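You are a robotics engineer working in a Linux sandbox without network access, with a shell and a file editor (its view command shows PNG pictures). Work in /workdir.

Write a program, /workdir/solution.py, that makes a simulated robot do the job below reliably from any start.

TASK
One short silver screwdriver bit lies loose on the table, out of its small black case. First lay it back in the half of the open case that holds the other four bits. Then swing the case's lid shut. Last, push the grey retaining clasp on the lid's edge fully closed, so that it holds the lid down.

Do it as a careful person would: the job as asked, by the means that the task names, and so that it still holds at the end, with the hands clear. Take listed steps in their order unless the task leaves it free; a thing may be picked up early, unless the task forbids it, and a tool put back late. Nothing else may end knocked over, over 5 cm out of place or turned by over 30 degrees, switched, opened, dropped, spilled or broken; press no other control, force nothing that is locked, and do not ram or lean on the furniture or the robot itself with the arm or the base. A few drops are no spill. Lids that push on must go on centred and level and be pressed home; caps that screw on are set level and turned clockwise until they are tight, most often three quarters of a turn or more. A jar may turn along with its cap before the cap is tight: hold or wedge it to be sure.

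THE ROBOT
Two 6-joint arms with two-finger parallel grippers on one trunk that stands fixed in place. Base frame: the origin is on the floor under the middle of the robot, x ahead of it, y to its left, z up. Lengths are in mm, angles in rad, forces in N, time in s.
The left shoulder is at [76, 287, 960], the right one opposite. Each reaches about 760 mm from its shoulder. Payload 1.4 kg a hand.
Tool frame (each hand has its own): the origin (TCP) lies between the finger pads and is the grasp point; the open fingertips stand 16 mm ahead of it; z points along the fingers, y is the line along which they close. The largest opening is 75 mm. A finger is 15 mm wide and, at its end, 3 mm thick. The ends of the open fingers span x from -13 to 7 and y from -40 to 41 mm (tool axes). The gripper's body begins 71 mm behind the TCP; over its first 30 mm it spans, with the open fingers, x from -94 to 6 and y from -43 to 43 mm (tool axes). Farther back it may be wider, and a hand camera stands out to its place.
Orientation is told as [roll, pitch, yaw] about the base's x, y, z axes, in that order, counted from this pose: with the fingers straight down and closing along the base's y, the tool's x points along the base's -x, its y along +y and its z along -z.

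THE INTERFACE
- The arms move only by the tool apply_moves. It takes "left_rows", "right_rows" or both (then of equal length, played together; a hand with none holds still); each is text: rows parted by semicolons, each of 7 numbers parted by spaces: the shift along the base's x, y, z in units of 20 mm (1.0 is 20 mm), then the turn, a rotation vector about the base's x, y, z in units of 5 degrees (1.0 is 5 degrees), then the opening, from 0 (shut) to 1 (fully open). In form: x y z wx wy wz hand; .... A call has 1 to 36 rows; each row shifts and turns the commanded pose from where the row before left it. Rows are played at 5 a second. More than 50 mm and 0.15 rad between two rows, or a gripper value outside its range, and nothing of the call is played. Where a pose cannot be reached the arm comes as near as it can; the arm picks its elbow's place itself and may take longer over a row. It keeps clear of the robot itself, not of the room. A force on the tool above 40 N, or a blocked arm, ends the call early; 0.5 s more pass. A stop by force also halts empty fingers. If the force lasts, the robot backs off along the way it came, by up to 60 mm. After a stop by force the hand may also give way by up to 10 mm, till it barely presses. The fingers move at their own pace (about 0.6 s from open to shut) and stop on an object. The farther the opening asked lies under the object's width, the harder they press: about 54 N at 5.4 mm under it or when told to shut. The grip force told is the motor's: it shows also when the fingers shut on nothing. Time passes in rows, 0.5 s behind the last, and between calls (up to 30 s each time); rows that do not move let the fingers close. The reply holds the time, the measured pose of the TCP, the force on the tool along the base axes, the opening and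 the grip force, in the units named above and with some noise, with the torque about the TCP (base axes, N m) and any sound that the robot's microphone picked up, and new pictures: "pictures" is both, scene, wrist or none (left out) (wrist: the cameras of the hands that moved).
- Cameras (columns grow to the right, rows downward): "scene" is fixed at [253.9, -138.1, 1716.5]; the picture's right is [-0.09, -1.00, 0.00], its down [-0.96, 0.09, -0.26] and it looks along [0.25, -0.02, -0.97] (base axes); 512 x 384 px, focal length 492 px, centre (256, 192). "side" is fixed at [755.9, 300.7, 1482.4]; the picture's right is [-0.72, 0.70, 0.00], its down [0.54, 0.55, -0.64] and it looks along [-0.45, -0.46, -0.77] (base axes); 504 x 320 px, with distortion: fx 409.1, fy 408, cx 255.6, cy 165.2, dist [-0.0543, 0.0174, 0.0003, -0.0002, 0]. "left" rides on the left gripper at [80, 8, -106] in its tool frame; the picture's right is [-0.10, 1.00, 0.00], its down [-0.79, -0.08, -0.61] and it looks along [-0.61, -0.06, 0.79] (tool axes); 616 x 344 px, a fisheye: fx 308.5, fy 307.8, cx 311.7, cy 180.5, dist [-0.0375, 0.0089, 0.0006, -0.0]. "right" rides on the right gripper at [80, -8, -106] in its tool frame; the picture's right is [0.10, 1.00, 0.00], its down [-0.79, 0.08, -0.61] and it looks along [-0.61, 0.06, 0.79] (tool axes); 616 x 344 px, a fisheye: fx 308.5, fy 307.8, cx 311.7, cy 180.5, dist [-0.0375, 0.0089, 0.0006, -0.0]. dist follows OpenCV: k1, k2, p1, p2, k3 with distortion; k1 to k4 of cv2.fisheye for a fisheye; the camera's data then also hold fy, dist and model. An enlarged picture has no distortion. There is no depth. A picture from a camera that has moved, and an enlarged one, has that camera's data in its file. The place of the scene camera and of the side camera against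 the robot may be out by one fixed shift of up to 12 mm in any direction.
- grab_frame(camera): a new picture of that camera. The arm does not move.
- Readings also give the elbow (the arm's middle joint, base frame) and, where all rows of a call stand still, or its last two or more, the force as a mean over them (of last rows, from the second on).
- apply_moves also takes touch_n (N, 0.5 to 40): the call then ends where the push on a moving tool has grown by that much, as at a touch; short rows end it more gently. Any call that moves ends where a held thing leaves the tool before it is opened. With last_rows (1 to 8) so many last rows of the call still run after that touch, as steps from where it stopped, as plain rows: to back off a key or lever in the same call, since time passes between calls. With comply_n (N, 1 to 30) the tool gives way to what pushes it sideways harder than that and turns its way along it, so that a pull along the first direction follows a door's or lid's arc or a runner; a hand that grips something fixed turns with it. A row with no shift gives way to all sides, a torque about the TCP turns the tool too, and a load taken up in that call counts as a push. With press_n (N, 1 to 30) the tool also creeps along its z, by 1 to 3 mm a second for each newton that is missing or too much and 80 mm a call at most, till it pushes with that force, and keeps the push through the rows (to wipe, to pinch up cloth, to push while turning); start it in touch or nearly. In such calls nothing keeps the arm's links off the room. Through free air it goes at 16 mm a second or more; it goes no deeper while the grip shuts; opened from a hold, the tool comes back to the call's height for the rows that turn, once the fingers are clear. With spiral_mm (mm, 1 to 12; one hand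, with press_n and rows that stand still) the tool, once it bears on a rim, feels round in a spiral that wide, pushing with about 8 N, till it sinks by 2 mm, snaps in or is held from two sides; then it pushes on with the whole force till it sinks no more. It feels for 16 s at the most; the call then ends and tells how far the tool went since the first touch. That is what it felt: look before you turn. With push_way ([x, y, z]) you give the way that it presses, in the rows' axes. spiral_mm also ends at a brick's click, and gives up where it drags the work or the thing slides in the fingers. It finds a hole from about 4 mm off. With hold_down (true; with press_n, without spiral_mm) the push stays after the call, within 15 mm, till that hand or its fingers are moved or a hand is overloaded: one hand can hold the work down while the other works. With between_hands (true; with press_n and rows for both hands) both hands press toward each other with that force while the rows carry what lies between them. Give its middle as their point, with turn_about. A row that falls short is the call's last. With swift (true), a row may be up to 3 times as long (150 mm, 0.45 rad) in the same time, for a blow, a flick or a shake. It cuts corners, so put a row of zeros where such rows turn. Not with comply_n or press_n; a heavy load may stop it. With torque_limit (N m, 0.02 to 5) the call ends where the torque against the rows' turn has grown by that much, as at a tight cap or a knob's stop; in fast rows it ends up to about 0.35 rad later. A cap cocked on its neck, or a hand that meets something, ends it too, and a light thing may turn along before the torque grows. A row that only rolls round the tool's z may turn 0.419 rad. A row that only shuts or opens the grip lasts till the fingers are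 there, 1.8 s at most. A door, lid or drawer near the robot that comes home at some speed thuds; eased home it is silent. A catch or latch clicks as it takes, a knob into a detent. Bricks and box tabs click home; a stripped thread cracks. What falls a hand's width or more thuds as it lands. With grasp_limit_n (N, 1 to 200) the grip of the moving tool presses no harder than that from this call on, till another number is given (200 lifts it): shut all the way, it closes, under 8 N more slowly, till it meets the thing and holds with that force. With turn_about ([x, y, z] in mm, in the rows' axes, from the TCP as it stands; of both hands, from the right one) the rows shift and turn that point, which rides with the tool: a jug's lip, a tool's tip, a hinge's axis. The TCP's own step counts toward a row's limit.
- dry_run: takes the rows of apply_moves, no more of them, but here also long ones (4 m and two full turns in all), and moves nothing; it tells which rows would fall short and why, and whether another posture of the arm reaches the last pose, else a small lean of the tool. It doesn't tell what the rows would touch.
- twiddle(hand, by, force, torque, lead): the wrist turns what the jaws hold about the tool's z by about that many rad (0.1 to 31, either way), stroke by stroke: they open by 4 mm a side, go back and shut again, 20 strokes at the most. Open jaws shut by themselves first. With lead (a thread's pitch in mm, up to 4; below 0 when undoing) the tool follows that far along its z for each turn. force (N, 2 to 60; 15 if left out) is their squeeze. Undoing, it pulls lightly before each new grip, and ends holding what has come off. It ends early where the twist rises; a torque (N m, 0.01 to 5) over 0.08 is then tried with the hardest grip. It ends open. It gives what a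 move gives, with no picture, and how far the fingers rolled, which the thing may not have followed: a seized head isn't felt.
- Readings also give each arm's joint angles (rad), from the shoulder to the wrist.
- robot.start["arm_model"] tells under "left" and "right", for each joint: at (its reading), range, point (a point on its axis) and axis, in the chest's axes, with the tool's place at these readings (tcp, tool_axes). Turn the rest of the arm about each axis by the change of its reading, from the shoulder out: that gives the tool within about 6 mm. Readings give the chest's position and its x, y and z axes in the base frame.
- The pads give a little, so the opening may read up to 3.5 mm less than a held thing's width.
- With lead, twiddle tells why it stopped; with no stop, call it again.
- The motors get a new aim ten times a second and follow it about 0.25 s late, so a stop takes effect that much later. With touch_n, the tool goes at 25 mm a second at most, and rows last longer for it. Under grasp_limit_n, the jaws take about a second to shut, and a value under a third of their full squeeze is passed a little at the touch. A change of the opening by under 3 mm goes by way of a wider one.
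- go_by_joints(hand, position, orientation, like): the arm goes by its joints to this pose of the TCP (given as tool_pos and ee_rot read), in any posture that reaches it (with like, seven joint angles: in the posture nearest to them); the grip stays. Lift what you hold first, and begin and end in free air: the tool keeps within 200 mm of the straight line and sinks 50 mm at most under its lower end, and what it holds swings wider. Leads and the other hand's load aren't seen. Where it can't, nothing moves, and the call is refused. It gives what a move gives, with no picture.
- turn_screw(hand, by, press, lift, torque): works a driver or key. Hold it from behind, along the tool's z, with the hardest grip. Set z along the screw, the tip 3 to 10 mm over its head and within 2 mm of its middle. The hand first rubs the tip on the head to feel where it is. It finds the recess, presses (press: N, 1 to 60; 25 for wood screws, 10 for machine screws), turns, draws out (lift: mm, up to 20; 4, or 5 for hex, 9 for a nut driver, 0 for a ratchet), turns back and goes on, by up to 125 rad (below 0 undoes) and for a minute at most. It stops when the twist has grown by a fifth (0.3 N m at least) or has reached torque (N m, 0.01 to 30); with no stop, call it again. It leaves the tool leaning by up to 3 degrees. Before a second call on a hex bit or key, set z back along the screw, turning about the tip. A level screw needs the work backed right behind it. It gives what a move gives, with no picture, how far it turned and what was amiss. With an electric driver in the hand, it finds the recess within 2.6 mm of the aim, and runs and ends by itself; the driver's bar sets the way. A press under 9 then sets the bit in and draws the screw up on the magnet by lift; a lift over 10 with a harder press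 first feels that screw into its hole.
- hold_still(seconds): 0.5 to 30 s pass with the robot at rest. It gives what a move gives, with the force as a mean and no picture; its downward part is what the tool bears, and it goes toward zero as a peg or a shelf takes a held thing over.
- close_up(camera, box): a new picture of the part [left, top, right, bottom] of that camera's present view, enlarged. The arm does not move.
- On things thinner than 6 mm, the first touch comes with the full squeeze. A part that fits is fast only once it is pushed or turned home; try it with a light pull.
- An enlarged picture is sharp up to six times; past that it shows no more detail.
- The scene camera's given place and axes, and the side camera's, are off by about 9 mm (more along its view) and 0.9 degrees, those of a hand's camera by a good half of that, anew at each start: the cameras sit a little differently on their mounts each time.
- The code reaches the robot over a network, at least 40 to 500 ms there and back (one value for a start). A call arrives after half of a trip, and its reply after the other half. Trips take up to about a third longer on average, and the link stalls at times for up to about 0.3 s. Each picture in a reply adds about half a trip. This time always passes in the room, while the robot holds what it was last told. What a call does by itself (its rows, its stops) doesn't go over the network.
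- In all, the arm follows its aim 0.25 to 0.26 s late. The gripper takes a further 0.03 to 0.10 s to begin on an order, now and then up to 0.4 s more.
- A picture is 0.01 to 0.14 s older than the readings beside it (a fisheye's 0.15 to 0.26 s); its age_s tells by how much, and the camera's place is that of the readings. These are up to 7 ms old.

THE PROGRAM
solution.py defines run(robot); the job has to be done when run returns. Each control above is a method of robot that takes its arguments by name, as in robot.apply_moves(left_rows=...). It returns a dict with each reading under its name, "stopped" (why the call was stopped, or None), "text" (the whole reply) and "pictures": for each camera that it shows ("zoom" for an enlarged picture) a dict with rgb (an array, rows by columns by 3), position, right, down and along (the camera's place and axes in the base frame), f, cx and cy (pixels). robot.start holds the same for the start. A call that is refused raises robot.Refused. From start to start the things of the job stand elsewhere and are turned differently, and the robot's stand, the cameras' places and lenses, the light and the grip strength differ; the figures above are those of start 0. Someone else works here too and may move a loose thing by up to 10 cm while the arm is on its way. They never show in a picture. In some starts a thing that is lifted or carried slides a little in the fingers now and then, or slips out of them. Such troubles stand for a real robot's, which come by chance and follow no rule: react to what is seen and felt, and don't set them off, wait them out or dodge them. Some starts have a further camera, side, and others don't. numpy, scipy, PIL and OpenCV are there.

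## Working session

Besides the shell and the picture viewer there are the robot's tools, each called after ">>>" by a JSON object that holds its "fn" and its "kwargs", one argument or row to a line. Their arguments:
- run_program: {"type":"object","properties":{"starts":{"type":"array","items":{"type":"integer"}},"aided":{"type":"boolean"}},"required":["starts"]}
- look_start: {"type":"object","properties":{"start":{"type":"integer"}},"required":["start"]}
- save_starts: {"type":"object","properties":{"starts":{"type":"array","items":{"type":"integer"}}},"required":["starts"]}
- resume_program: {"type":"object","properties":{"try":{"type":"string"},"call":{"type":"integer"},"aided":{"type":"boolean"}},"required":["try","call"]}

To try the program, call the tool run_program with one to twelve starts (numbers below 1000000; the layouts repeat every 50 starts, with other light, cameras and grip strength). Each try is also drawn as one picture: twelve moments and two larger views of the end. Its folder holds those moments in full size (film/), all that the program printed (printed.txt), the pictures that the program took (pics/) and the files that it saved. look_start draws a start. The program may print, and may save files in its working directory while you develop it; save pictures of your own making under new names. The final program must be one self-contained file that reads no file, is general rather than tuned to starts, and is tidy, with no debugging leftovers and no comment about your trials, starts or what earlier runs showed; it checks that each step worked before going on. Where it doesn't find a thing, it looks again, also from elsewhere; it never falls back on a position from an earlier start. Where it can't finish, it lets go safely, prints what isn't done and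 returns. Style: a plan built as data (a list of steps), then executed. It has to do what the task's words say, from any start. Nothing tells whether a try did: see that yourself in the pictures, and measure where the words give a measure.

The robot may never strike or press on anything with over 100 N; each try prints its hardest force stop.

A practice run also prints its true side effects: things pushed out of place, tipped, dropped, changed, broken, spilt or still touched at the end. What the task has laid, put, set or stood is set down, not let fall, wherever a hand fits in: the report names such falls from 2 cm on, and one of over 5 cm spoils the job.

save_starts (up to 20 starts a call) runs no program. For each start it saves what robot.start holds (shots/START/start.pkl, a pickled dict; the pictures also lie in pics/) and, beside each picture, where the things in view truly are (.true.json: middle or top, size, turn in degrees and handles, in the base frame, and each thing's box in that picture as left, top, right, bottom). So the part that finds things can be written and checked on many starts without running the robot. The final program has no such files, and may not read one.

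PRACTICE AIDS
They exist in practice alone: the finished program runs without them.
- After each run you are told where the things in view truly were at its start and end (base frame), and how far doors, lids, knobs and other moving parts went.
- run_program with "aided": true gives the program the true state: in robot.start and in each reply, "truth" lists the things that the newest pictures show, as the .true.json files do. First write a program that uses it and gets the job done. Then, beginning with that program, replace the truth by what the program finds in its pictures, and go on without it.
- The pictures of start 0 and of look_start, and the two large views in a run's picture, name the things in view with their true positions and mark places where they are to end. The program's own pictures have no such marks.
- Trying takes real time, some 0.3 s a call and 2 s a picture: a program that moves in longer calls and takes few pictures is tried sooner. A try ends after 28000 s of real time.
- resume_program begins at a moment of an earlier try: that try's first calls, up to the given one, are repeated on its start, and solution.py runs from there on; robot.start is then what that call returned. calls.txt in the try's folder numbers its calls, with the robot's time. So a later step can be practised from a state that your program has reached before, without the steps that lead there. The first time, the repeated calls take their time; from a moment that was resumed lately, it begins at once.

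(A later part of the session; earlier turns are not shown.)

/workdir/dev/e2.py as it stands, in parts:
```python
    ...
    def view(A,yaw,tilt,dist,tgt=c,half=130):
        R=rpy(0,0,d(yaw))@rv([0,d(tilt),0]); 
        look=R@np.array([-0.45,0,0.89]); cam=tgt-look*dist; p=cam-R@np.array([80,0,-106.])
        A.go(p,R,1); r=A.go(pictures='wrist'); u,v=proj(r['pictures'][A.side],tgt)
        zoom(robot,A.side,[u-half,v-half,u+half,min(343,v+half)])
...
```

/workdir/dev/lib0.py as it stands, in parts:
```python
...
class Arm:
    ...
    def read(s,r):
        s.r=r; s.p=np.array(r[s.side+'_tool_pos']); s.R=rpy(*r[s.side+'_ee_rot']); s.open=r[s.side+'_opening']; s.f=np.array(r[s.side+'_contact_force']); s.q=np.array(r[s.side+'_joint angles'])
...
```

```bash
cd /workdir; mkdir -p src; cat > src/a_geom.py <<'E'
"""Lay the loose bit in its case, swing the lid shut and push the clasp closed.

The arms' readings are off by millimetres and degrees, so every close move is aimed
by the hand's own camera: a model of the case is fitted to its outline in the picture,
and the camera is tied to the hand by the fingertips that it sees.

Case frame: origin on the table under the middle of the half with the bits, x along
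the hinge, y toward the open lid, z up. Poses are 4 x 4 matrices; lengths are in mm.
"""
import cv2
import numpy as np
from scipy import ndimage
from scipy.optimize import least_squares
from scipy.spatial.transform import Rotation

TABLE_Z = 800.0
HINGE = np.array([0.0, 34.6, 18.0])
CLASP_PIVOT = np.array([0.0, 103.7, 15.5])      # with the lid open
FULL_OPENING = 75.0
TIP = np.array([0.0, 0.0, 16.0])                # middle of the fingers' ends, tool frame
FINGERS_DOWN = np.diag([-1.0, 1.0, -1.0])
X, Y, Z = np.eye(3)


class Trouble(Exception):
    """A step did not work, or a thing was not found."""


# ---------------------------------------------------------------- geometry

def unit(v):
    return v / np.linalg.norm(v, axis=-1, keepdims=True)


def turn(rotvec):
    return Rotation.from_rotvec(rotvec).as_matrix()


def spin(axis, degrees):
    return turn(np.asarray(axis) * np.radians(degrees))


def rotvec_of(rot):
    return Rotation.from_matrix(rot).as_rotvec()


def pose(rot=np.eye(3), at=(0, 0, 0)):
    frame = np.eye(4)
    frame[:3, :3], frame[:3, 3] = rot, at
    return frame


def inverse(frame):
    return pose(frame[:3, :3].T, -frame[:3, :3].T @ frame[:3, 3])


def apply(frame, points):
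    return np.asarray(points, float) @ frame[:3, :3].T + frame[:3, 3]


def about(point, rot):
    return pose(rot, point - rot @ point)


def shifted(frame, shift):
    return pose(at=shift) @ frame


def heading(v):
    return np.degrees(np.arctan2(v[1], v[0]))


def angle_between(a, b):
    return np.degrees(np.linalg.norm(rotvec_of(a[:3, :3] @ b[:3, :3].T)))


def prism(x0, x1, y0, y1, z0, z1, corner=0.0):
    """The vertices of a box, its upright edges rounded by `corner`."""
    cuts = ((corner, 0), (0.3 * corner, 0.3 * corner), (0, corner)) if corner else ((0, 0),)
    return np.array([(x + sx * a, y + sy * b, z)
                     for x, sx in ((x0, 1), (x1, -1)) for y, sy in ((y0, 1), (y1, -1))
                     for a, b in cuts for z in (z0, z1)], float)


BASE = prism(-52.5, 52.5, -32.9, 33.0, 2.3, 18.0, 4.1)
LID = prism(-52.5, 52.5, 36.3, 102.25, 2.3, 18.0, 4.1)
CLASP = prism(-27, 27, 102.5, 123.4, 14.7, 16.3)
CATCH = prism(-15, 15, -36.9, -32, 7.6, 12)
KNUCKLES = prism(-40, 40, 32, 37.2, 15.5, 20.2)


def lid_frame(lid):
    return about(HINGE, spin(X, lid))


def clasp_frame(lid, clasp):
    return lid_frame(lid) @ about(CLASP_PIVOT, spin(X, clasp))


def case_solids(lid, clasp):
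    """The case as convex solids, for these angles (degrees from open) of lid and clasp."""
    return [BASE, apply(lid_frame(lid), LID), apply(clasp_frame(lid, clasp), CLASP),
            CATCH, KNUCKLES]


def hand_solids(opening):
    """The fingers and the gripper's body as convex solids in the tool frame."""
    solids = [prism(-94, 12, -60, 60, -100, -62)]
    sections = ((16, -5, 5, 2.5), (-10, -22, 6, 7.5), (-62, -75, 8, 32))   # z, back, front, thickness
    for side in (-1, 1):
        for pair in (sections[:2], sections[1:]):
            solids.append(np.array([(x, side * (opening / 2 + y), z) for z, back, front, thick in pair
                                    for x in (back, front) for y in (0, thick)], float))
    return solids

E
cat > src/b_vis.py <<'E'

# ---------------------------------------------------------------- pictures

class View:
    """A picture with its camera. `warm` is about 1 on the tan table and 0 on grey or black."""

    def __init__(self, picture, place=None):
        axes = np.array([picture['right'], picture['down'], picture['along']], float).T
        self.place = pose(Rotation.from_matrix(axes).as_matrix(), picture['position'])
        if place is not None:
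            self.place = place
        self.focal = np.array([picture['f'], picture.get('fy', picture['f'])])
        self.centre = np.array([picture['cx'], picture['cy']]) - 0.5
        self.model, self.dist = picture.get('model'), picture.get('dist')
        self.rgb = picture['rgb'].astype(np.float32)
        self.size = np.array(self.rgb.shape[1::-1])
        red, green, blue = self.rgb.transpose(2, 0, 1)
        tan = (red > 1.25 * blue) & (red > 70) & (green > 0.72 * red)
        table = np.median(self.rgb[tan], 0) if tan.sum() > 200 else np.array([170.0, 140, 105])
        self.warm = (red - 0.85 * blue) / (table[0] - 0.85 * table[2])
        self.light = green / table[1]
        self.tint = (red - blue) / (red + blue + 20) * (table[0] + table[2] + 20) / (table[0] - table[2])
        self.free = np.ones(red.shape, np.float32)

    def _stretch(self, r):
        terms = self.dist if self.model == 'fisheye' else self.dist[:2]
        return 1 + sum(k * r ** (2 * i + 2) for i, k in enumerate(terms))

    def pixels(self, points):
        local = apply(inverse(self.place), points)
        flat = local[..., :2] / np.maximum(local[..., 2:], 1e-3)
        if self.model:
            r = np.maximum(np.linalg.norm(flat, axis=-1, keepdims=True), 1e-9)
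            bent = np.arctan(r) if self.model == 'fisheye' else np.minimum(r, 1.2)
            flat = flat * (bent / r if self.model == 'fisheye' else 1) * self._stretch(bent)
        return flat * self.focal + self.centre

    def rays(self, pixels):
        flat = (np.asarray(pixels, float) - self.centre) / self.focal
        if self.model:
            r = bent = np.maximum(np.linalg.norm(flat, axis=-1, keepdims=True), 1e-9)
            for _ in range(6):
                bent = r / self._stretch(bent)
            flat = flat / r * (np.tan(np.minimum(bent, 1.5)) if self.model == 'fisheye' else bent)
        return unit(np.concatenate([flat, np.ones_like(flat[..., :1])], -1)) @ self.place[:3, :3].T

    def sample(self, image, pixels, outside=0.0):
        return ndimage.map_coordinates(image, [pixels[..., 1], pixels[..., 0]], order=1, cval=outside)

    def paint(self, solids, frame, shrink=1):
        """The picture of these solids as a mask."""
        mask = np.zeros(self.size[::-1] // shrink, np.uint8)
        for solid in solids:
            spots = np.clip((self.pixels(apply(frame, solid)) + 0.5) / shrink - 0.5, -5000, 5000)
            cv2.fillConvexPoly(mask, cv2.convexHull(np.round(spots).astype(np.int32)), 1)
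        return mask

    def hide(self, solids, frame, margin):
        """Leave these solids, with a margin in mm around them, out of every search."""
        grow = margin * self.focal[0] / np.linalg.norm(frame[:3, 3] - self.place[:3, 3])
        self.free *= cv2.distanceTransform(1 - self.paint(solids, frame), cv2.DIST_L2, 3) > grow


def outline(view, solids, frame):
    """Spots on the solids' common outline, each as (solid, vertex, next vertex, fraction)."""
    to_camera = inverse(view.place) @ frame
    depth = np.linalg.norm(to_camera[:3, 3])
    local = [apply(to_camera, solid) for solid in solids]
    flats = [(depth * v[:, :2] / np.maximum(v[:, 2:], 1)).astype(np.float32) for v in local]
    hulls = [cv2.convexHull(flat, returnPoints=False)[:, 0] for flat in flats]
    spots = []
    for k, hull in enumerate(hulls):
        for i, j in zip(hull, np.roll(hull, -1)):
            count = int(np.linalg.norm(flats[k][i] - flats[k][j]) / 1.8)
            if count >= 2:
                spots += [(k, i, j, (n + 0.5) / count) for n in range(count)]
    spots = np.array(spots)
    points = spot_points(local, spots)[0]
    flat = depth * points[:, :2] / np.maximum(points[:, 2:], 1)
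    keep = np.ones(len(spots), bool)
    for k, hull in enumerate(hulls):
        corners = flats[k][hull]
        along = unit(np.roll(corners, -1, 0) - corners)
        beyond = ((flat[:, None] - corners) * np.c_[along[:, 1], -along[:, 0]]).sum(-1).max(1)
        keep &= (spots[:, 0] == k) | (beyond > 2.0)
    return spots[keep]


def spot_points(solids, spots):
    """Where the spots of an outline lie, and the directions of their edges."""
    first = np.cumsum([0] + [len(solid) for solid in solids])[spots[:, 0].astype(int)]
    vertices = np.concatenate(solids)
    a, b = vertices[first + spots[:, 1].astype(int)], vertices[first + spots[:, 2].astype(int)]
    return a + (b - a) * spots[:, 3:], unit(b - a)


def find_edges(view, solids, frame, reach):
    """For each visible spot of the outline, the step from grey to table within `reach` pixels."""
    spots = outline(view, solids, frame)
    points, directions = spot_points(solids, spots)
    at = view.pixels(apply(frame, points))
    along = unit(view.pixels(apply(frame, points + 0.1 * directions)) - at)
    out = np.c_[along[:, 1], -along[:, 0]]
    seen = view.sample(view.free, at) > 0.99
    spots, at, along, out = spots[seen], at[seen], along[seen], out[seen]
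    steps = np.arange(-reach - 5, reach + 5.1, 0.5)
    line = at[:, None] + steps[:, None] * out[:, None]
    profile = np.mean([view.sample(view.warm, line + k * along[:, None], np.nan) for k in (-1.5, 0, 1.5)], 0)
    slope = 2 * ndimage.gaussian_filter1d(profile, 2, axis=1, order=1)[:, 10:-10]
    score = np.nan_to_num(slope) * (profile[:, 2:-18] < 0.45) * (profile[:, 18:-2] > 0.4)
    rows, best = np.arange(len(at)), np.clip(score.argmax(1), 1, score.shape[1] - 2)
    before, peak, after = (np.nan_to_num(slope[rows, best + k]) for k in (-1, 0, 1))
    offset = steps[10 + best] + 0.5 * np.clip(0.5 * (before - after) / (before - 2 * peak + after - 1e-9), -1, 1)
    return spots, at + offset[:, None] * out, out, score[rows, best] > 0.04, offset


class Fit:
    """The case as fitted to one picture. `score` is the share of its outline that was met."""

    def __init__(self, frame, lid, clasp, score=0.0, count=0):
        self.frame, self.lid, self.clasp, self.score, self.count = frame, lid, clasp, score, count

    def solids(self):
        return case_solids(self.lid, self.clasp)


def refine_case(view, fit, reaches, free_lid=False, free_clasp=False, tilt_weight=1.0):
    """Pull the model's outline onto the edges in the picture."""
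    start, middle = fit, np.array([0, 30.0, 10])
    scale = view.focal[0] / np.linalg.norm(apply(fit.frame, middle) - view.place[:3, 3])
    weights = np.array([tilt_weight, tilt_weight, 0.1, 0.03, 0.03, 0.03,
                        0.02 if free_lid else 100, 0.02 if free_clasp else 100])

    def varied(x):
        return Fit(start.frame @ shifted(about(middle, turn(np.radians(x[:3]))), x[3:6]),
                   start.lid + x[6], start.clasp + x[7])

    def misses(x):
        trial = varied(x)
        points = apply(trial.frame, spot_points(trial.solids(), spots[found])[0])
        off = ((view.pixels(points) - edges[found]) * out[found]).sum(1)
        return np.r_[off * np.sqrt(trust), x * weights]

    x = np.zeros(8)
    for reach in reaches:
        spots, edges, out, found, offset = find_edges(view, fit.solids(), fit.frame, reach)
        if found.sum() < 25:
            return Fit(fit.frame, fit.lid, fit.clasp)
        for _ in range(3):
            trust = 1 / (1 + (offset[found] / (0.25 * reach)) ** 2)
            x = least_squares(misses, x, method='lm', max_nfev=40).x
            offset[found] = misses(x)[:-8] / np.sqrt(trust)
        fit = varied(x)
    _, _, _, found, offset = find_edges(view, fit.solids(), fit.frame, 3)
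    met = found & (np.abs(offset) < max(1.0, 0.5 * scale))
    fit.score, fit.count = met.sum() / max(len(met), 1), met.sum()
    return fit


def align_case(view, fit, shrink=4, slack=45):
    """Slide, scale and turn the model's silhouette to where the picture is greyest."""
    grey = cv2.resize((1 - 2 * np.clip(view.warm, 0, 1)) * view.free, tuple(view.size // shrink),
                      interpolation=cv2.INTER_AREA)
    grey = np.pad(grey.astype(np.float32), slack)
    middle = np.mean([solid.mean(0) for solid in fit.solids()[:2]], 0)
    eye, band = view.place[:3, 3], np.ones((7, 7), np.uint8)
    best = (-np.inf,)
    for yaw in (-8, -4, 0, 4, 8):
        for stretch in (-0.08, 0, 0.08):
            frame = shifted(fit.frame @ about(middle, spin(Z, yaw)), stretch * (apply(fit.frame, middle) - eye))
            mask = view.paint(fit.solids(), frame, shrink)
            template = (2.0 * mask - cv2.dilate(mask, band) - 0.8 * cv2.erode(mask, band)).astype(np.float32)
            match = cv2.matchTemplate(grey, template, cv2.TM_CCORR) / (np.abs(template).sum() + 1)
            _, value, _, corner = cv2.minMaxLoc(match)
            if value > best[0]:
                best = (value, frame, (np.array(corner) - slack) * shrink)
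    _, frame, slide = best
    centre = apply(frame, middle)
    ray = view.rays(view.pixels(centre) + slide)
    return Fit(shifted(frame, eye + ray * np.linalg.norm(centre - eye) - centre), fit.lid, fit.clasp)


def fit_case(view, guess, **options):
    """Fit the case near a guess, and search wider if it is not there."""
    fit = refine_case(view, guess, (12, 8, 5, 3), **options)
    if fit.score < 0.85:
        wider = refine_case(view, align_case(view, guess), (16, 12, 8, 5, 3, 3), **options)
        fit = max(fit, wider, key=lambda f: f.score * min(f.count, 120))
    return fit


def finger_apex(view, guess, body):
    """The pixel of a finger's far end. `body` is a pixel well within that finger."""
    dark = ndimage.gaussian_filter(view.warm, 0.7)
    labels, _ = ndimage.label(dark < 0.55)
    col, row = np.clip(np.round(body).astype(int), 0, view.size - 1)
    if not labels[row, col]:
        return None
    rows, cols = np.nonzero(labels == labels[row, col])
    per_mm = view.focal[0] / 143
    near = np.hypot(cols - guess[0], rows - guess[1]) < 18 * per_mm
    if near.sum() < 20:
        return None
    rows, cols = rows[near], cols[near]
    top = rows.min()
    cap, shoulder = rows <= top + 1.5 * per_mm, np.abs(rows - top - 5 * per_mm) <= 0.5
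    if not shoulder.any() or not 3.5 < np.ptp(cols[shoulder]) / per_mm < 10:
        return None
    return np.array([cols[cap].mean(), rows[cap].mean()])

E
cat > dev/t6.py <<'E'
import pickle
exec(open('src/a_geom.py').read()); exec(open('src/b_vis.py').read())
np.set_printoptions(precision=2,suppress=True,linewidth=200)
def tool(r,side): return pose(Rotation.from_euler('xyz',r[side+'_ee_rot']).as_matrix()@FINGERS_DOWN,r[side+'_tool_pos'])
out={'left':[],'right':[]}
for s in range(50):
    st=pickle.load(open(f'shots/{s}/start.pkl','rb'))
    for side in out:
        v=View(st['pictures'][side]); v.place=inverse(tool(st,side))@v.place
        if s==0: print(side,v.place)
        v.warm=np.minimum(v.light*2.2-0.25,1.5) if 0 else v.warm
        a=[finger_apex(v,v.pixels([5,k*38.5,16]),v.pixels([0,k*48,-25])) for k in (-1,1)]
        if a[0] is None or a[1] is None: continue
        r=v.rays(np.array(a)); d=77/(r[1]/-r[1][0]-r[0]/-r[0][0])[1]
        n=unit(v.place[:3,2]*[1,0,1]); rr=r/(r@n)[:,None]; d=77/(rr[1]-rr[0])[1]
        P=v.place[:3,3]+d*rr; out[side].append(np.r_[P.mean(0),P[1]-P[0]])
for k,o in out.items(): o=np.array(o); print(k,len(o),o.mean(0),np.median(o,0),o.std(0))
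E
python3 dev/t6.py
```

```text
left [[  -0.1    -0.79   -0.61   79.74]
 [   1.     -0.08   -0.06    8.19]
 [  -0.     -0.61    0.79 -106.72]
 [   0.      0.      0.      1.  ]]
right [[   0.1    -0.79   -0.61   79.69]
 [   1.      0.08    0.06   -7.93]
 [  -0.     -0.61    0.79 -105.33]
 [   0.      0.      0.      1.  ]]
left 34 [ 7.1   0.99 11.51  0.07 77.    0.05] [ 7.14  0.49 10.79  0.03 77.    0.03] [3.38 2.88 5.23 0.37 0.   0.29]
right 46 [ 7.51  0.03 12.91 -0.06 77.   -0.05] [ 7.35  0.23 12.52  0.01 77.    0.01] [3.82 3.03 5.16 0.68 0.   0.52]
```

```bash
cd /workdir; cat > dev/t7.py <<'E'
import pickle
exec(open('src/a_geom.py').read()); exec(open('src/b_vis.py').read())
np.set_printoptions(precision=3,suppress=True,linewidth=200)
def tool(r,side): return pose(Rotation.from_euler('xyz',r[side+'_ee_rot']).as_matrix()@FINGERS_DOWN,r[side+'_tool_pos'])
L=pickle.load(open('runs/008_start0/log.pkl','rb')); ims=[]
for i,l in enumerate(L):
    if l.get('zoom')=='right':
        r=L[i-1]['r']; v=View(l['r']['pictures']['zoom']); v.place=inverse(tool(r,'right'))@v.place; g=r['right_opening']; print(list(l['r']),v.place[:3,3],v.focal)
        a=[finger_apex(v,v.pixels([5,k*(g/2+1),14]),v.pixels([0,k*(g/2+6),-12])) for k in (-1,1)]
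        im=(255*(v.rgb[:,:,::-1]/255)**.6).astype('uint8').copy()
        m=v.paint(hand_solids(g),pose()); im[cv2.morphologyEx(m,cv2.MORPH_GRADIENT,np.ones((2,2)))>0]=(0,255,0); ims.append(im)
        if a[0] is None: continue
        r=v.rays(np.array(a)); n=unit(v.place[:3,2]*[1,0,1]); rr=r/(r@n)[:,None]; print(g,rr,(rr[1]-rr[0])[1]*1000)
cv2.imwrite('m.png',np.hstack(ims))
E
python3 dev/t7.py
```

```text
['stopped', 'text', '2.33 times; it has an f, cx and cy of its own', 'pictures'] [  79.663   -7.645 -105.457] [720. 720.]
['stopped', 'text', '2.33 times; it has an f, cx and cy of its own', 'pictures'] [  79.757   -7.613 -105.451] [720. 720.]
38.2 [[-0.484 -0.067  0.889]
 [-0.484  0.237  0.889]] 304.298652356288
['stopped', 'text', '2.33 times; it has an f, cx and cy of its own', 'pictures'] [  79.757   -7.613 -105.451] [720. 720.]
0.0 [[-0.484  0.085  0.889]
 [-0.484  0.085  0.889]] 0.0
```

View /workdir/m.png

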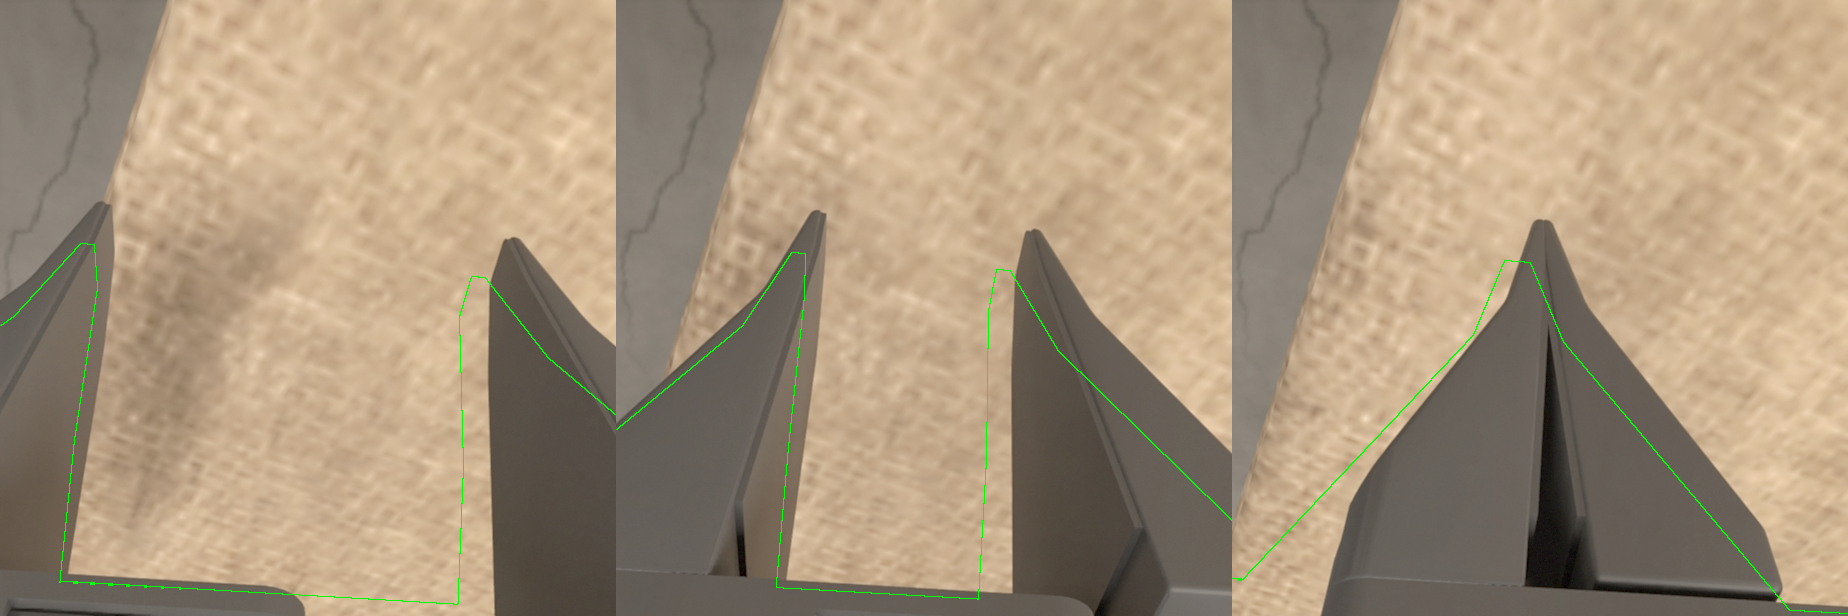

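```bash
cd /workdir; cat > src/c_arm.py <<'E'

# ---------------------------------------------------------------- arms

class Arm:
    """One arm: its kinematics, its moves and its hand camera."""

    FRICTION = np.array([4, 9, 6.5, 4, 1.5, 4]) / 1000     # how far each joint trails its aim, rad
    CLEARANCE = np.array([0.1, 0.1, 0.4, 0.1, 0.15, 0.1])  # kept from the joints' ends, rad

    def __init__(self, robot, side):
        self.robot, self.side = robot, side
        model = robot.start['arm_model'][side]
        chest = pose(np.array(robot.start['chest axes']).T, robot.start['chest position'])
        self.real = np.linalg.norm(model['axis'], axis=1) > 0.5
        self.zero, self.range = np.array(model['at'])[self.real], np.array(model['range'])[self.real]
        self.pivots = apply(chest, model['point'])[self.real]
        self.axes = unit(np.array(model['axis'])[self.real] @ chest[:3, :3].T)
        self.tool = chest @ pose(Rotation.from_matrix(np.array(model['tool_axes']).T).as_matrix(), model['tcp'])
        self.lag = np.zeros(6)
        self.grip = FULL_OPENING
        self.read(robot.start)
        self.picture = robot.start['pictures'][side]
        self.mount = inverse(self.pose) @ View(self.picture).place
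        self.calibrated = False

    def read(self, reply):
        rot = Rotation.from_euler('xyz', reply[self.side + '_ee_rot']).as_matrix() @ FINGERS_DOWN
        self.pose = pose(rot, reply[self.side + '_tool_pos'])
        self.opening = reply[self.side + '_opening']
        self.force = np.array(reply[self.side + '_contact_force'])
        self.joints = self.solve(self.pose, np.array(reply[self.side + '_joint angles'])[self.real])[0]

    @property
    def tip(self):
        return apply(self.pose, TIP)

    def forward(self, joints):
        """The tool's pose and the Jacobian."""
        frame, pivots, axes = np.eye(4), [], []
        turns = turn(self.axes * (joints - self.zero)[:, None])
        for pivot, axis, rot in zip(self.pivots, self.axes, turns):
            pivots.append(apply(frame, pivot))
            axes.append(frame[:3, :3] @ axis)
            frame = frame @ about(pivot, rot)
        frame = frame @ self.tool
        return frame, np.vstack([np.cross(axes, frame[:3, 3] - pivots).T, np.transpose(axes)])

    def solve(self, target, joints=None):
        """The joint angles nearest to this pose, and by how much they miss it."""
        joints = self.zero if joints is None else joints
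        weight = np.array([1, 1, 1, 200, 200, 200.0])
        for _ in range(25):
            frame, jacobian = self.forward(joints)
            miss, jacobian = step_between(frame, target) * weight, jacobian * weight[:, None]
            if np.linalg.norm(miss) < 0.02:
                break
            change = jacobian.T @ np.linalg.solve(jacobian @ jacobian.T + 9 * np.eye(6), miss)
            joints = np.clip(joints + change / max(1, 2.5 * np.abs(change).max()), *self.range.T)
        return joints, np.linalg.norm(miss)

    def reaches(self, *targets):
        """Whether all these poses are reached with the joints clear of their ends."""
        for target in targets:
            joints, miss = self.solve(target)
            room = np.minimum(joints - self.range[:, 0], self.range[:, 1] - joints)
            if miss > 0.5 or (room < self.CLEARANCE).any():
                return False
        return True

    def play(self, steps, **options):
        """Send steps (shift, rotation vector) as rows; returns why the call was stopped, if it was."""
        rows = [' '.join(f'{v:.5f}' for v in (*step[:3] / 20, *np.degrees(step[3:]) / 5, self.grip / FULL_OPENING))
                for step in steps]
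        for first in range(0, len(rows), 36):
            reply = self.robot.apply_moves(**{self.side + '_rows': ';'.join(rows[first:first + 36])}, **options)
            self.read(reply)
            if reply['stopped']:
                return reply['stopped']
        return None

    def follow(self, path, **options):
        """Go through these poses, a row each, leading every joint by its friction."""
        joints, steps = self.joints, []
        aim = moved(self.pose, self.forward(joints)[1] @ self.lag)
        for target in path:
            there = self.solve(target, joints)[0]
            moving = np.abs(there - joints) > 0.0012
            self.lag = np.where(moving, np.sign(there - joints) * self.FRICTION, self.lag)
            joints = np.where(moving, there, joints)
            next_aim = moved(target, self.forward(there)[1] @ self.lag)
            steps.append(step_between(aim, next_aim))
            aim = next_aim
        stopped = self.play(steps, **options)
        self.lag = np.clip(self.lag + (there - self.joints), -self.FRICTION, self.FRICTION) * (not stopped)
        return stopped

    def line(self, target, step):
        """Poses that take the fingertips straight to the target, the wrist turning as its joints allow."""
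        first, last = self.joints, self.solve(target)[0]
        end = apply(target, TIP)
        count = int(max(np.linalg.norm(end - self.tip) / step, np.abs(last - first)[[0, 3, 4, 5]].sum() / 0.11,
                        angle_between(self.pose, target) / 5)) + 1
        path = []
        for share in np.arange(1, count) / count:
            rot = self.forward(first + share * (last - first))[0][:3, :3]
            if angle_between(self.pose, target) < 20:
                rot = turn(share * step_between(self.pose, target)[3:]) @ self.pose[:3, :3]
            path.append(tip_at(self.tip + share * (end - self.tip), rot))
        return path + [target]

    def move(self, target, step=30, **options):
        return self.follow(self.line(target, step), **options)

    def settle(self, target, within=1.0, step=20):
        """Move, and then work off what friction and sag have left."""
        for _ in range(7):
            if self.move(target, step):
                raise Trouble(f'the {self.side} arm met something on its way')
            if np.linalg.norm(self.tip - apply(target, TIP)) < within and angle_between(self.pose, target) < 1:
                return

    def set_grip(self, opening, **options):
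        self.grip = opening
        self.play([np.zeros(6)] * 2, **options)

    def look(self, points=None):
        """A picture from the hand, enlarged round these points if any, with the hand itself hidden."""
        if points is None:
            picture = self.robot.grab_frame(camera=self.side)['pictures'][self.side]
        else:
            picture = enlarge(self.robot, self.side, View(self.picture, self.pose @ self.mount), points)
        view = View(picture, self.pose @ self.mount)
        view.hide(hand_solids(self.opening), self.pose, 2.5)
        return view

    def calibrate(self):
        """Correct the camera's place on the hand by where it sees the open fingertips."""
        apexes = np.array([[5.8, side * (self.opening / 2 + 1.3), 14.3] for side in (-1, 1)])
        view = self.look(apply(self.pose, prism(-12, 18, -self.opening / 2 - 18, self.opening / 2 + 18, -8, 24)))
        view.place = self.mount
        seen = [finger_apex(view, view.pixels(apex), view.pixels(apex + [-8, 9 * np.sign(apex[1]), -32]))
                for apex in apexes]
        if seen[0] is None or seen[1] is None:
            return False
        rays = view.rays(np.array(seen))
        rays /= (rays @ unit(self.mount[:3, 2] * [1, 0, 1]))[:, None]
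        across = rays[1] - rays[0]
        eye = apexes.mean(0) - rays.mean(0) * (apexes[1, 1] - apexes[0, 1]) / np.linalg.norm(across)
        if np.linalg.norm(eye - self.mount[:3, 3]) > 22 or unit(across)[1] < np.cos(np.radians(3)):
            return False
        self.mount, self.calibrated = pose(self.mount[:3, :3], eye), True
        return True


def step_between(a, b):
    return np.r_[b[:3, 3] - a[:3, 3], rotvec_of(b[:3, :3] @ a[:3, :3].T)]


def moved(frame, step):
    return pose(turn(step[3:]) @ frame[:3, :3], frame[:3, 3] + step[:3])


def tip_at(point, rot):
    """The tool pose with this orientation that has the fingertips at this point."""
    return pose(rot, np.asarray(point) - rot @ TIP)


def facing(yaw, lean=0.0, toward=0.0):
    """Fingers down and turned by `yaw`, then pointing by `lean` toward the heading `toward`."""
    return spin(spin(Z, toward) @ -Y, lean) @ spin(Z, yaw) @ FINGERS_DOWN


def enlarge(robot, camera, view, points):
    """An enlarged picture of the part of `view` that holds these points."""
    spots = view.pixels(points)
    low = np.clip(spots.min(0), 0, view.size - 24).astype(int)
    high = np.clip(spots.max(0), low + 24, view.size).astype(int)
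    return robot.close_up(camera=camera, box=[*low.tolist(), *high.tolist()])['pictures']['zoom']

E
cat > dev/wrap.py <<'E'

import pickle
np.set_printoptions(precision=1,suppress=True,linewidth=200)
class Spy:
    def __init__(s,r): s._r=r; s.start=r.start; s.Refused=r.Refused; s.log=[('start',{},r.start)]; s.last=r.start; s.n=0
    def __getattr__(s,n):
        def f(**k):
            r=getattr(s._r,n)(**k); s.n+=1; s.log.append((n,k,r)); s.last=r
            ex=[x for x in r['text'].split('\n') if ('sound' in x or 'click' in x or 'thud' in x or 'short' in x)]
            if r['stopped'] or ex: print('   !',s.n,r['stopped'],ex)
            return r
        return f
    def save(s): pickle.dump(s.log,open('log.pkl','wb'))
def truth(r):
    T={t['name']+('_top' if 'top' in t else ''):t for t in r.get('truth',[])}
    return T
def run(robot):
    s=Spy(robot)
    try: experiment(s)
    finally: s.save()
E
cat > dev/e4.py <<'E'
def experiment(robot):
    A=Arm(robot,'right'); B=Arm(robot,'left'); c=np.array(truth(robot.start)['bit case_top']['top'])*[1,1,0]+[0,0,800]
    B.move(tip_at([330,300,950],facing(0)))
    A.grip=55; A.move(tip_at([380,-300,880],facing(0,10,0))); m=A.mount.copy(); A.set_grip(55); print('cal',A.calibrate(),A.mount[:3,3]-m[:3,3])
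    A.grip=30
    fit=Fit(pose(at=c),0,0); R=facing(70,20,35); p=np.array([-20,-60,50.]); 
    A.settle(fit.frame@tip_at(p,R))
    def see():
        v=A.look(apply(fit.frame,prism(-75,75,-60,145,0,20))); f=fit_case(v,fit); T=inverse(f.frame)@A.pose
        print('fit %.2f %d'%(f.score,f.count),f.frame[:3,3]-c,np.degrees(rotvec_of(f.frame[:3,:3])),'tip in case',apply(T,TIP),'read',A.tip-c); return f
    fit=see(); rng=np.random.default_rng(0)
    for i in range(8):
        t=fit.frame@tip_at(p+rng.normal(size=3)*(8 if i<4 else 2),R); e=[]
        for k in range(3): A.move(t); e.append(A.tip-apply(t,TIP))
        print(*e)
    A.settle(fit.frame@tip_at([-20,-60,15],R)); fit=see(); A.set_grip(10)
    for k in range(12):
        A.play([np.r_[0,0,-3,0,0,0]]); print(apply(inverse(fit.frame),A.tip),A.force)
    fit=see()
    A.play([np.r_[0,0,20,0,0,0]]*2); A.settle(fit.frame@tip_at([-20,-60,15],R)); print(A.force)
    A.move(fit.frame@tip_at([-20,-60,-25],R),step=4,touch_n=4); print(apply(inverse(fit.frame),A.tip),A.force); print(robot.last['text'][-300:])
    for k in range(4):
        A.play([np.r_[0,0,4,0,0,0]]); print(apply(inverse(fit.frame),A.tip),A.force)
    A.play([np.r_[0,0,20,0,0,0]]*2)
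E
cat > mk.sh <<'E'
#!/bin/bash
# mk.sh experiment.py : build a dev solution
cat src/[a-y]_*.py dev/wrap.py "$@" > solution.py && python3 -m py_compile solution.py
E
chmod +x mk.sh; ./mk.sh dev/e4.py
```

```text
(no output)
```

>>> {"fn": "run_program", "kwargs": {
  "starts": [4,17],
  "aided": true
}}

```text
start 4: the program ran to its end; ended at 60 s after 64 calls; force stops 0; side effects: none; picture: runs/009_start4/film.png
truly, at the start (base frame, mm): narrow slotted bit middle [518.0, -181.0, 803.0], turned 147.0 degrees; bit case top [500.0, 0.0, 803.0], turned -90.0 degrees; bit case lid middle [500.0, 69.0, 805.0], turned to -0.0 degrees (shut 180.0, open 0.0); bit case clasp middle [500.0, 114.0, 815.0], turned to -0.0 degrees (shut 90.0, open 0.0); small cross-head bit middle [485.0, 0.0, 807.0], turned -90.0 degrees; wide slotted bit middle [500.0, 0.0, 807.0], turned -90.0 degrees; bit case middle [500.0, -2.0, 809.0], turned -90.0 degrees; large cross-head bit middle [515.0, 0.0, 807.0], turned -90.0 degrees; hex bit middle [530.0, 0.0, 807.0], turned -90.0 degrees
truly, at the end (base frame, mm): narrow slotted bit middle [518.0, -181.0, 803.0], turned 147.0 degrees; bit case top [500.0, 0.0, 803.0], turned -90.0 degrees; bit case lid middle [500.0, 69.0, 805.0], turned to -0.0 degrees (shut 180.0, open 0.0); bit case clasp middle [500.0, 114.0, 815.0], turned to -0.0 degrees (shut 90.0, open 0.0); small cross-head bit middle [485.0, 0.0, 807.0], turned -90.0 degrees; bit case middle [500.0, -2.0, 809.0], turned -90.0 degrees; wide slotted bit middle [500.0, 0.0, 807.0], turned -90.0 degrees; large cross-head bit middle [515.0, 0.0, 807.0], turned -90.0 degrees; hex bit middle [530.0, 0.0, 807.0], turned -90.0 degrees; guitar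 tone knob middle [670.0, -283.0, 853.0], turned to 150.0 degrees (shut 0.0, open 300.0); guitar volume knob middle [698.0, -299.0, 853.0], turned to 0.0 degrees (shut 0.0, open 300.0); hex key middle [781.0, 29.0, 806.0], turned -90.0 degrees; pickup selector switch middle [727.0, -313.0, 858.0], turned to -28.0 degrees (shut -28.0, open 28.0); sanding block middle [630.0, 460.0, 815.0], turned -10.0 degrees; parts tray middle [822.0, 74.0, 820.0], turned -93.0 degrees; ash test board middle [690.0, 320.0, 821.0], turned 0.0 degrees
truly, parts that move: bit case lid turns from 180 (shut) to 0 (open) degrees: -0 at the start, -0 to -0 on the way, -0 at the end; bit case clasp turns from 90 (shut) to 0 (open) degrees: -0 at the start, -0 to -0 on the way, -0 at the end; guitar tone knob turns from 0 (shut) to 300 (open) degrees: 150 at the start, 150 to 150 on the way, 150 at the end; guitar volume knob turns from 0 (shut) to 300 (open) degrees: 0 at the start, 0 to 0 on the way, 0 at the end; pickup selector switch turns from -28 (shut) to 28 (open) degrees: -28 at the start, -28 to -28 on the way, -28 at the end
cal True [ 3.7 -0.1 -5.5]
fit 0.89 71 [-0.4 12.6  4.9] [ 2.6 -1.2  0.8] tip in case [-20.  -70.1  48. ] read [-20.4 -59.8  49.3]
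[-2.2 -1.5 -6.2] [-0.9  0.1  0.3] [-0.5  0.2 -0.1]
[ 1.2 -0.   0.2] [-0.6  1.2  0.7] [ 1.6 -0.2  2.9]
[2.1 1.2 4.8] [0.9 1.4 2.2] [-1.  -2.1 -2.8]
[-2.5 -1.  -6.8] [ 1.3 -1.1  1.9] [0.  0.5 1.6]
[0.9 0.8 3.6] [-0.4  0.4 -0.7] [-1.1  0.2 -0.1]
[-0.5 -0.8 -0.2] [ 0.8  0.1 -0.6] [ 2.5  1.3 -1.3]
[1.5 2.1 3. ] [-0.8  0.  -0.9] [-1.6 -0.1 -1. ]
[-0.1  0.2 -0.5] [ 0.9 -2.  -0.9] [-0.1  0.3 -0.4]
fit 0.70 32 [-1.2 11.7  3.8] [ 3.  -1.8  1.5] tip in case [-19.9 -58.7  16.5] read [-19.9 -48.3  16.5]
[-19.8 -59.   13.6] [-3.1 -1.7  0.7]
[-19.  -58.3  12.8] [ 0.7 -0.4  1.2]
[-18.2 -57.8   9.1] [-0.8 -1.2  2.7]
[-18.1 -57.6   7. ] [ 0.6 -0.8  3.3]
[-18.2 -57.4   6.9] [2.  0.9 3.6]
[-17.9 -57.8   6.6] [2.  1.1 5.3]
[-18.2 -57.8   6.1] [-1.6 -2.   6.9]
[-17.9 -58.1   6. ] [0.6 1.3 8.2]
[-18.2 -57.8   5.7] [ 0.5 -0.3 10.1]
[-17.9 -58.3   5.7] [ 2.   0.8 10.3]
[-17.9 -57.8   5.6] [-0.2 -0.2 12.5]
[-17.9 -57.8   5.3] [-1.  -1.2 13. ]
fit 0.80 49 [-0.9 11.5  2.1] [ 3.6 -1.9  1. ] tip in case [-17.7 -57.6   7.5] read [-17.7 -46.7   5.5]
[ 1.3  0.  -0.2]
   ! 59 stopped in row 1 (right hand): the force on the tool changed by as much as was asked; the commanded pose now lies on the row's line, as far along as the tool got []
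[-22.  -60.9  11.9] [-0.8 -0.7 -0.5]
 about the tool's z of: [2.793, -1.396]
chest position: [-0.2, 0.1, 959.9]
chest axes: [[1.0, 0.0, 0.0], [0.0, 1.0, 0.0], [0.0, 0.0, 1.0]]
stopped in row 1 (right hand): the force on the tool changed by as much as was asked; the commanded pose now lies on the row's line, as far along as the tool got
[-23.8 -62.   11.6] [-0.1 -1.4 -1.4]
[-23.8 -62.   13.3] [-0.4 -0.6 -1.4]
[-24.1 -61.9  16.7] [ 0.  -0.3 -2.6]
[-23.6 -61.   21. ] [-0.4 -0.2 -3. ]

start 17: the program ran to its end; ended at 67 s after 63 calls; force stops 0; side effects: none; picture: runs/009_start17/film.png
truly, at the start (base frame, mm): narrow slotted bit middle [331.0, -110.0, 803.0], turned -125.0 degrees; bit case top [450.0, -50.0, 803.0], turned -90.0 degrees; bit case lid middle [450.0, 19.0, 805.0], turned to -0.0 degrees (shut 180.0, open 0.0); bit case clasp middle [450.0, 64.0, 815.0], turned to -0.0 degrees (shut 90.0, open 0.0); small cross-head bit middle [435.0, -50.0, 807.0], turned -90.0 degrees; wide slotted bit middle [450.0, -50.0, 807.0], turned -90.0 degrees; bit case middle [450.0, -52.0, 809.0], turned -90.0 degrees; large cross-head bit middle [465.0, -50.0, 807.0], turned -90.0 degrees; hex bit middle [480.0, -50.0, 807.0], turned -90.0 degrees; ash test board middle [640.0, 270.0, 821.0], turned 0.0 degrees; sanding block middle [580.0, 410.0, 815.0], turned -10.0 degrees
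truly, at the end (base frame, mm): narrow slotted bit middle [331.0, -110.0, 803.0], turned -125.0 degrees; bit case top [450.0, -50.0, 803.0], turned -90.0 degrees; bit case lid middle [450.0, 19.0, 805.0], turned to -0.0 degrees (shut 180.0, open 0.0); bit case clasp middle [450.0, 64.0, 815.0], turned to -0.0 degrees (shut 90.0, open 0.0); small cross-head bit middle [435.0, -50.0, 807.0], turned -90.0 degrees; bit case middle [450.0, -52.0, 809.0], turned -90.0 degrees; wide slotted bit middle [450.0, -50.0, 807.0], turned -90.0 degrees; large cross-head bit middle [465.0, -50.0, 807.0], turned -90.0 degrees; hex bit middle [480.0, -50.0, 807.0], turned -90.0 degrees; guitar tone knob middle [620.0, -333.0, 853.0], turned to 150.0 degrees (shut 0.0, open 300.0); sanding block middle [580.0, 410.0, 815.0], turned -10.0 degrees; guitar volume knob middle [648.0, -349.0, 853.0], turned to 0.0 degrees (shut 0.0, open 300.0); hex key middle [731.0, -21.0, 806.0], turned -90.0 degrees; ash test board middle [640.0, 270.0, 821.0], turned 0.0 degrees; pickup selector switch middle [678.0, -363.0, 858.0], turned to -28.0 degrees (shut -28.0, open 28.0); parts tray middle [772.0, 24.0, 820.0], turned -93.0 degrees
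truly, parts that move: bit case lid turns from 180 (shut) to 0 (open) degrees: -0 at the start, -0 to -0 on the way, -0 at the end; bit case clasp turns from 90 (shut) to 0 (open) degrees: -0 at the start, -0 to -0 on the way, -0 at the end; guitar tone knob turns from 0 (shut) to 300 (open) degrees: 150 at the start, 150 to 150 on the way, 150 at the end; guitar volume knob turns from 0 (shut) to 300 (open) degrees: 0 at the start, 0 to 0 on the way, 0 at the end; pickup selector switch turns from -28 (shut) to 28 (open) degrees: -28 at the start, -28 to -28 on the way, -28 at the end
cal True [-9.2 -0.7  3.9]
fit 0.76 65 [ 0.1 10.8  1.5] [ 0.9 -2.3  4.8] tip in case [-24.1 -67.9  50.1] read [-20.3 -59.8  49.6]
[ 0.3 -1.2 -0.6] [-0.9  0.3 -0.9] [-0.6 -0.3 -0.8]
[0.5 0.1 1.1] [0.7 0.2 1.1] [ 0.4 -0.1 -0.1]
[-1.1  0.6 -0. ] [1.5 0.8 0.4] [ 1.  -0.   0.5]
[ 0.2  0.6 -0.4] [-0.4  0.3 -0.1] [-0.2 -0.7 -0.6]
[-1.1 -0.4  1.2] [-0.8  0.3 -0.6] [2.6 0.8 0.5]
[-0.7 -1.2 -1.3] [-0.7 -1.  -1.3] [ 0.6 -0.3 -0.6]
[2.3 1.8 3.5] [1.6 2.2 1.9] [-0.8 -1.4 -0.8]
[0.7 1.7 1.3] [1.5 0.8 1.3] [1.  0.4 0.5]
fit 0.00 0 [ 0.1 10.8  1.5] [ 0.9 -2.3  4.8] tip in case [-20.5 -60.1  14.2] read [-15.9 -51.1  13.9]
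[-20.1 -60.5  12.5] [-0.4 -0.2  2. ]
[-20.7 -60.3   8.9] [0.9 0.2 2.6]
[-20.6 -60.1   7. ] [-0.6 -0.4  4.1]
[-20.4 -60.4   6.9] [-0.3 -0.3  5.6]
[-20.4 -60.3   6.7] [ 0.3 -0.8  7.7]
[-20.4 -60.4   6.5] [-1.5 -0.9  8.5]
[-20.3 -60.2   6.2] [-2.1 -0.8 10.4]
[-20.2 -60.5   6. ] [-1.3 -0.6 11.4]
[-20.3 -60.4   5.7] [-5.5 -3.1 15.1]
[-20.1 -60.6   5.7] [-2.9 -1.3 14. ]
[-20.1 -60.5   5.5] [-3.6 -2.5 16.1]
[-20.  -60.7   5.3] [-4.  -2.  18.8]
fit 0.59 27 [-0.6 10.1  0. ] [ 1.1 -2.4  5.2] tip in case [-19.7 -59.9   6.9] read [-15.  -51.5   5. ]
[ 2.6  2.5 -0.4]
   ! 58 stopped in row 2 (right hand): the force on the tool changed by as much as was asked; the commanded pose now lies on the row's line, as far along as the tool got []
[-21.8 -62.2   9.7] [-1.8 -1.5 -0.2]
 about the tool's z of: [2.967, -1.222]
chest position: [-0.2, 0.0, 960.0]
chest axes: [[1.0, 0.0, 0.0], [0.0, 1.0, 0.0], [0.0, 0.0, 1.0]]
stopped in row 2 (right hand): the force on the tool changed by as much as was asked; the commanded pose now lies on the row's line, as far along as the tool got
[-23.8 -64.3   9.4] [-2.1  0.  -1.5]
[-25.2 -64.9  12.1] [-0.2  0.3 -2.6]
[-25.2 -64.4  16.2] [ 0.3  0.6 -2.2]
[-24.9 -64.8  19.6] [ 0.7 -0.7 -3.7]
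```

```bash
cd /workdir; for d in $(ls -d runs/* | tail -2); do head -14 $d/printed.txt; done
```

```text
cal True [-9.2 -0.7  3.9]
fit 0.76 65 [ 0.1 10.8  1.5] [ 0.9 -2.3  4.8] tip in case [-24.1 -67.9  50.1] read [-20.3 -59.8  49.6]
[ 0.3 -1.2 -0.6] [-0.9  0.3 -0.9] [-0.6 -0.3 -0.8]
[0.5 0.1 1.1] [0.7 0.2 1.1] [ 0.4 -0.1 -0.1]
[-1.1  0.6 -0. ] [1.5 0.8 0.4] [ 1.  -0.   0.5]
[ 0.2  0.6 -0.4] [-0.4  0.3 -0.1] [-0.2 -0.7 -0.6]
[-1.1 -0.4  1.2] [-0.8  0.3 -0.6] [2.6 0.8 0.5]
[-0.7 -1.2 -1.3] [-0.7 -1.  -1.3] [ 0.6 -0.3 -0.6]
[2.3 1.8 3.5] [1.6 2.2 1.9] [-0.8 -1.4 -0.8]
[0.7 1.7 1.3] [1.5 0.8 1.3] [1.  0.4 0.5]
fit 0.00 0 [ 0.1 10.8  1.5] [ 0.9 -2.3  4.8] tip in case [-20.5 -60.1  14.2] read [-15.9 -51.1  13.9]
[-20.1 -60.5  12.5] [-0.4 -0.2  2. ]
[-20.7 -60.3   8.9] [0.9 0.2 2.6]
[-20.6 -60.1   7. ] [-0.6 -0.4  4.1]
cal True [ 3.7 -0.1 -5.5]
fit 0.89 71 [-0.4 12.6  4.9] [ 2.6 -1.2  0.8] tip in case [-20.  -70.1  48. ] read [-20.4 -59.8  49.3]
[-2.2 -1.5 -6.2] [-0.9  0.1  0.3] [-0.5  0.2 -0.1]
[ 1.2 -0.   0.2] [-0.6  1.2  0.7] [ 1.6 -0.2  2.9]
[2.1 1.2 4.8] [0.9 1.4 2.2] [-1.  -2.1 -2.8]
[-2.5 -1.  -6.8] [ 1.3 -1.1  1.9] [0.  0.5 1.6]
[0.9 0.8 3.6] [-0.4  0.4 -0.7] [-1.1  0.2 -0.1]
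[-0.5 -0.8 -0.2] [ 0.8  0.1 -0.6] [ 2.5  1.3 -1.3]
[1.5 2.1 3. ] [-0.8  0.  -0.9] [-1.6 -0.1 -1. ]
[-0.1  0.2 -0.5] [ 0.9 -2.  -0.9] [-0.1  0.3 -0.4]
fit 0.70 32 [-1.2 11.7  3.8] [ 3.  -1.8  1.5] tip in case [-19.9 -58.7  16.5] read [-19.9 -48.3  16.5]
[-19.8 -59.   13.6] [-3.1 -1.7  0.7]
[-19.  -58.3  12.8] [ 0.7 -0.4  1.2]
[-18.2 -57.8   9.1] [-0.8 -1.2  2.7]
```

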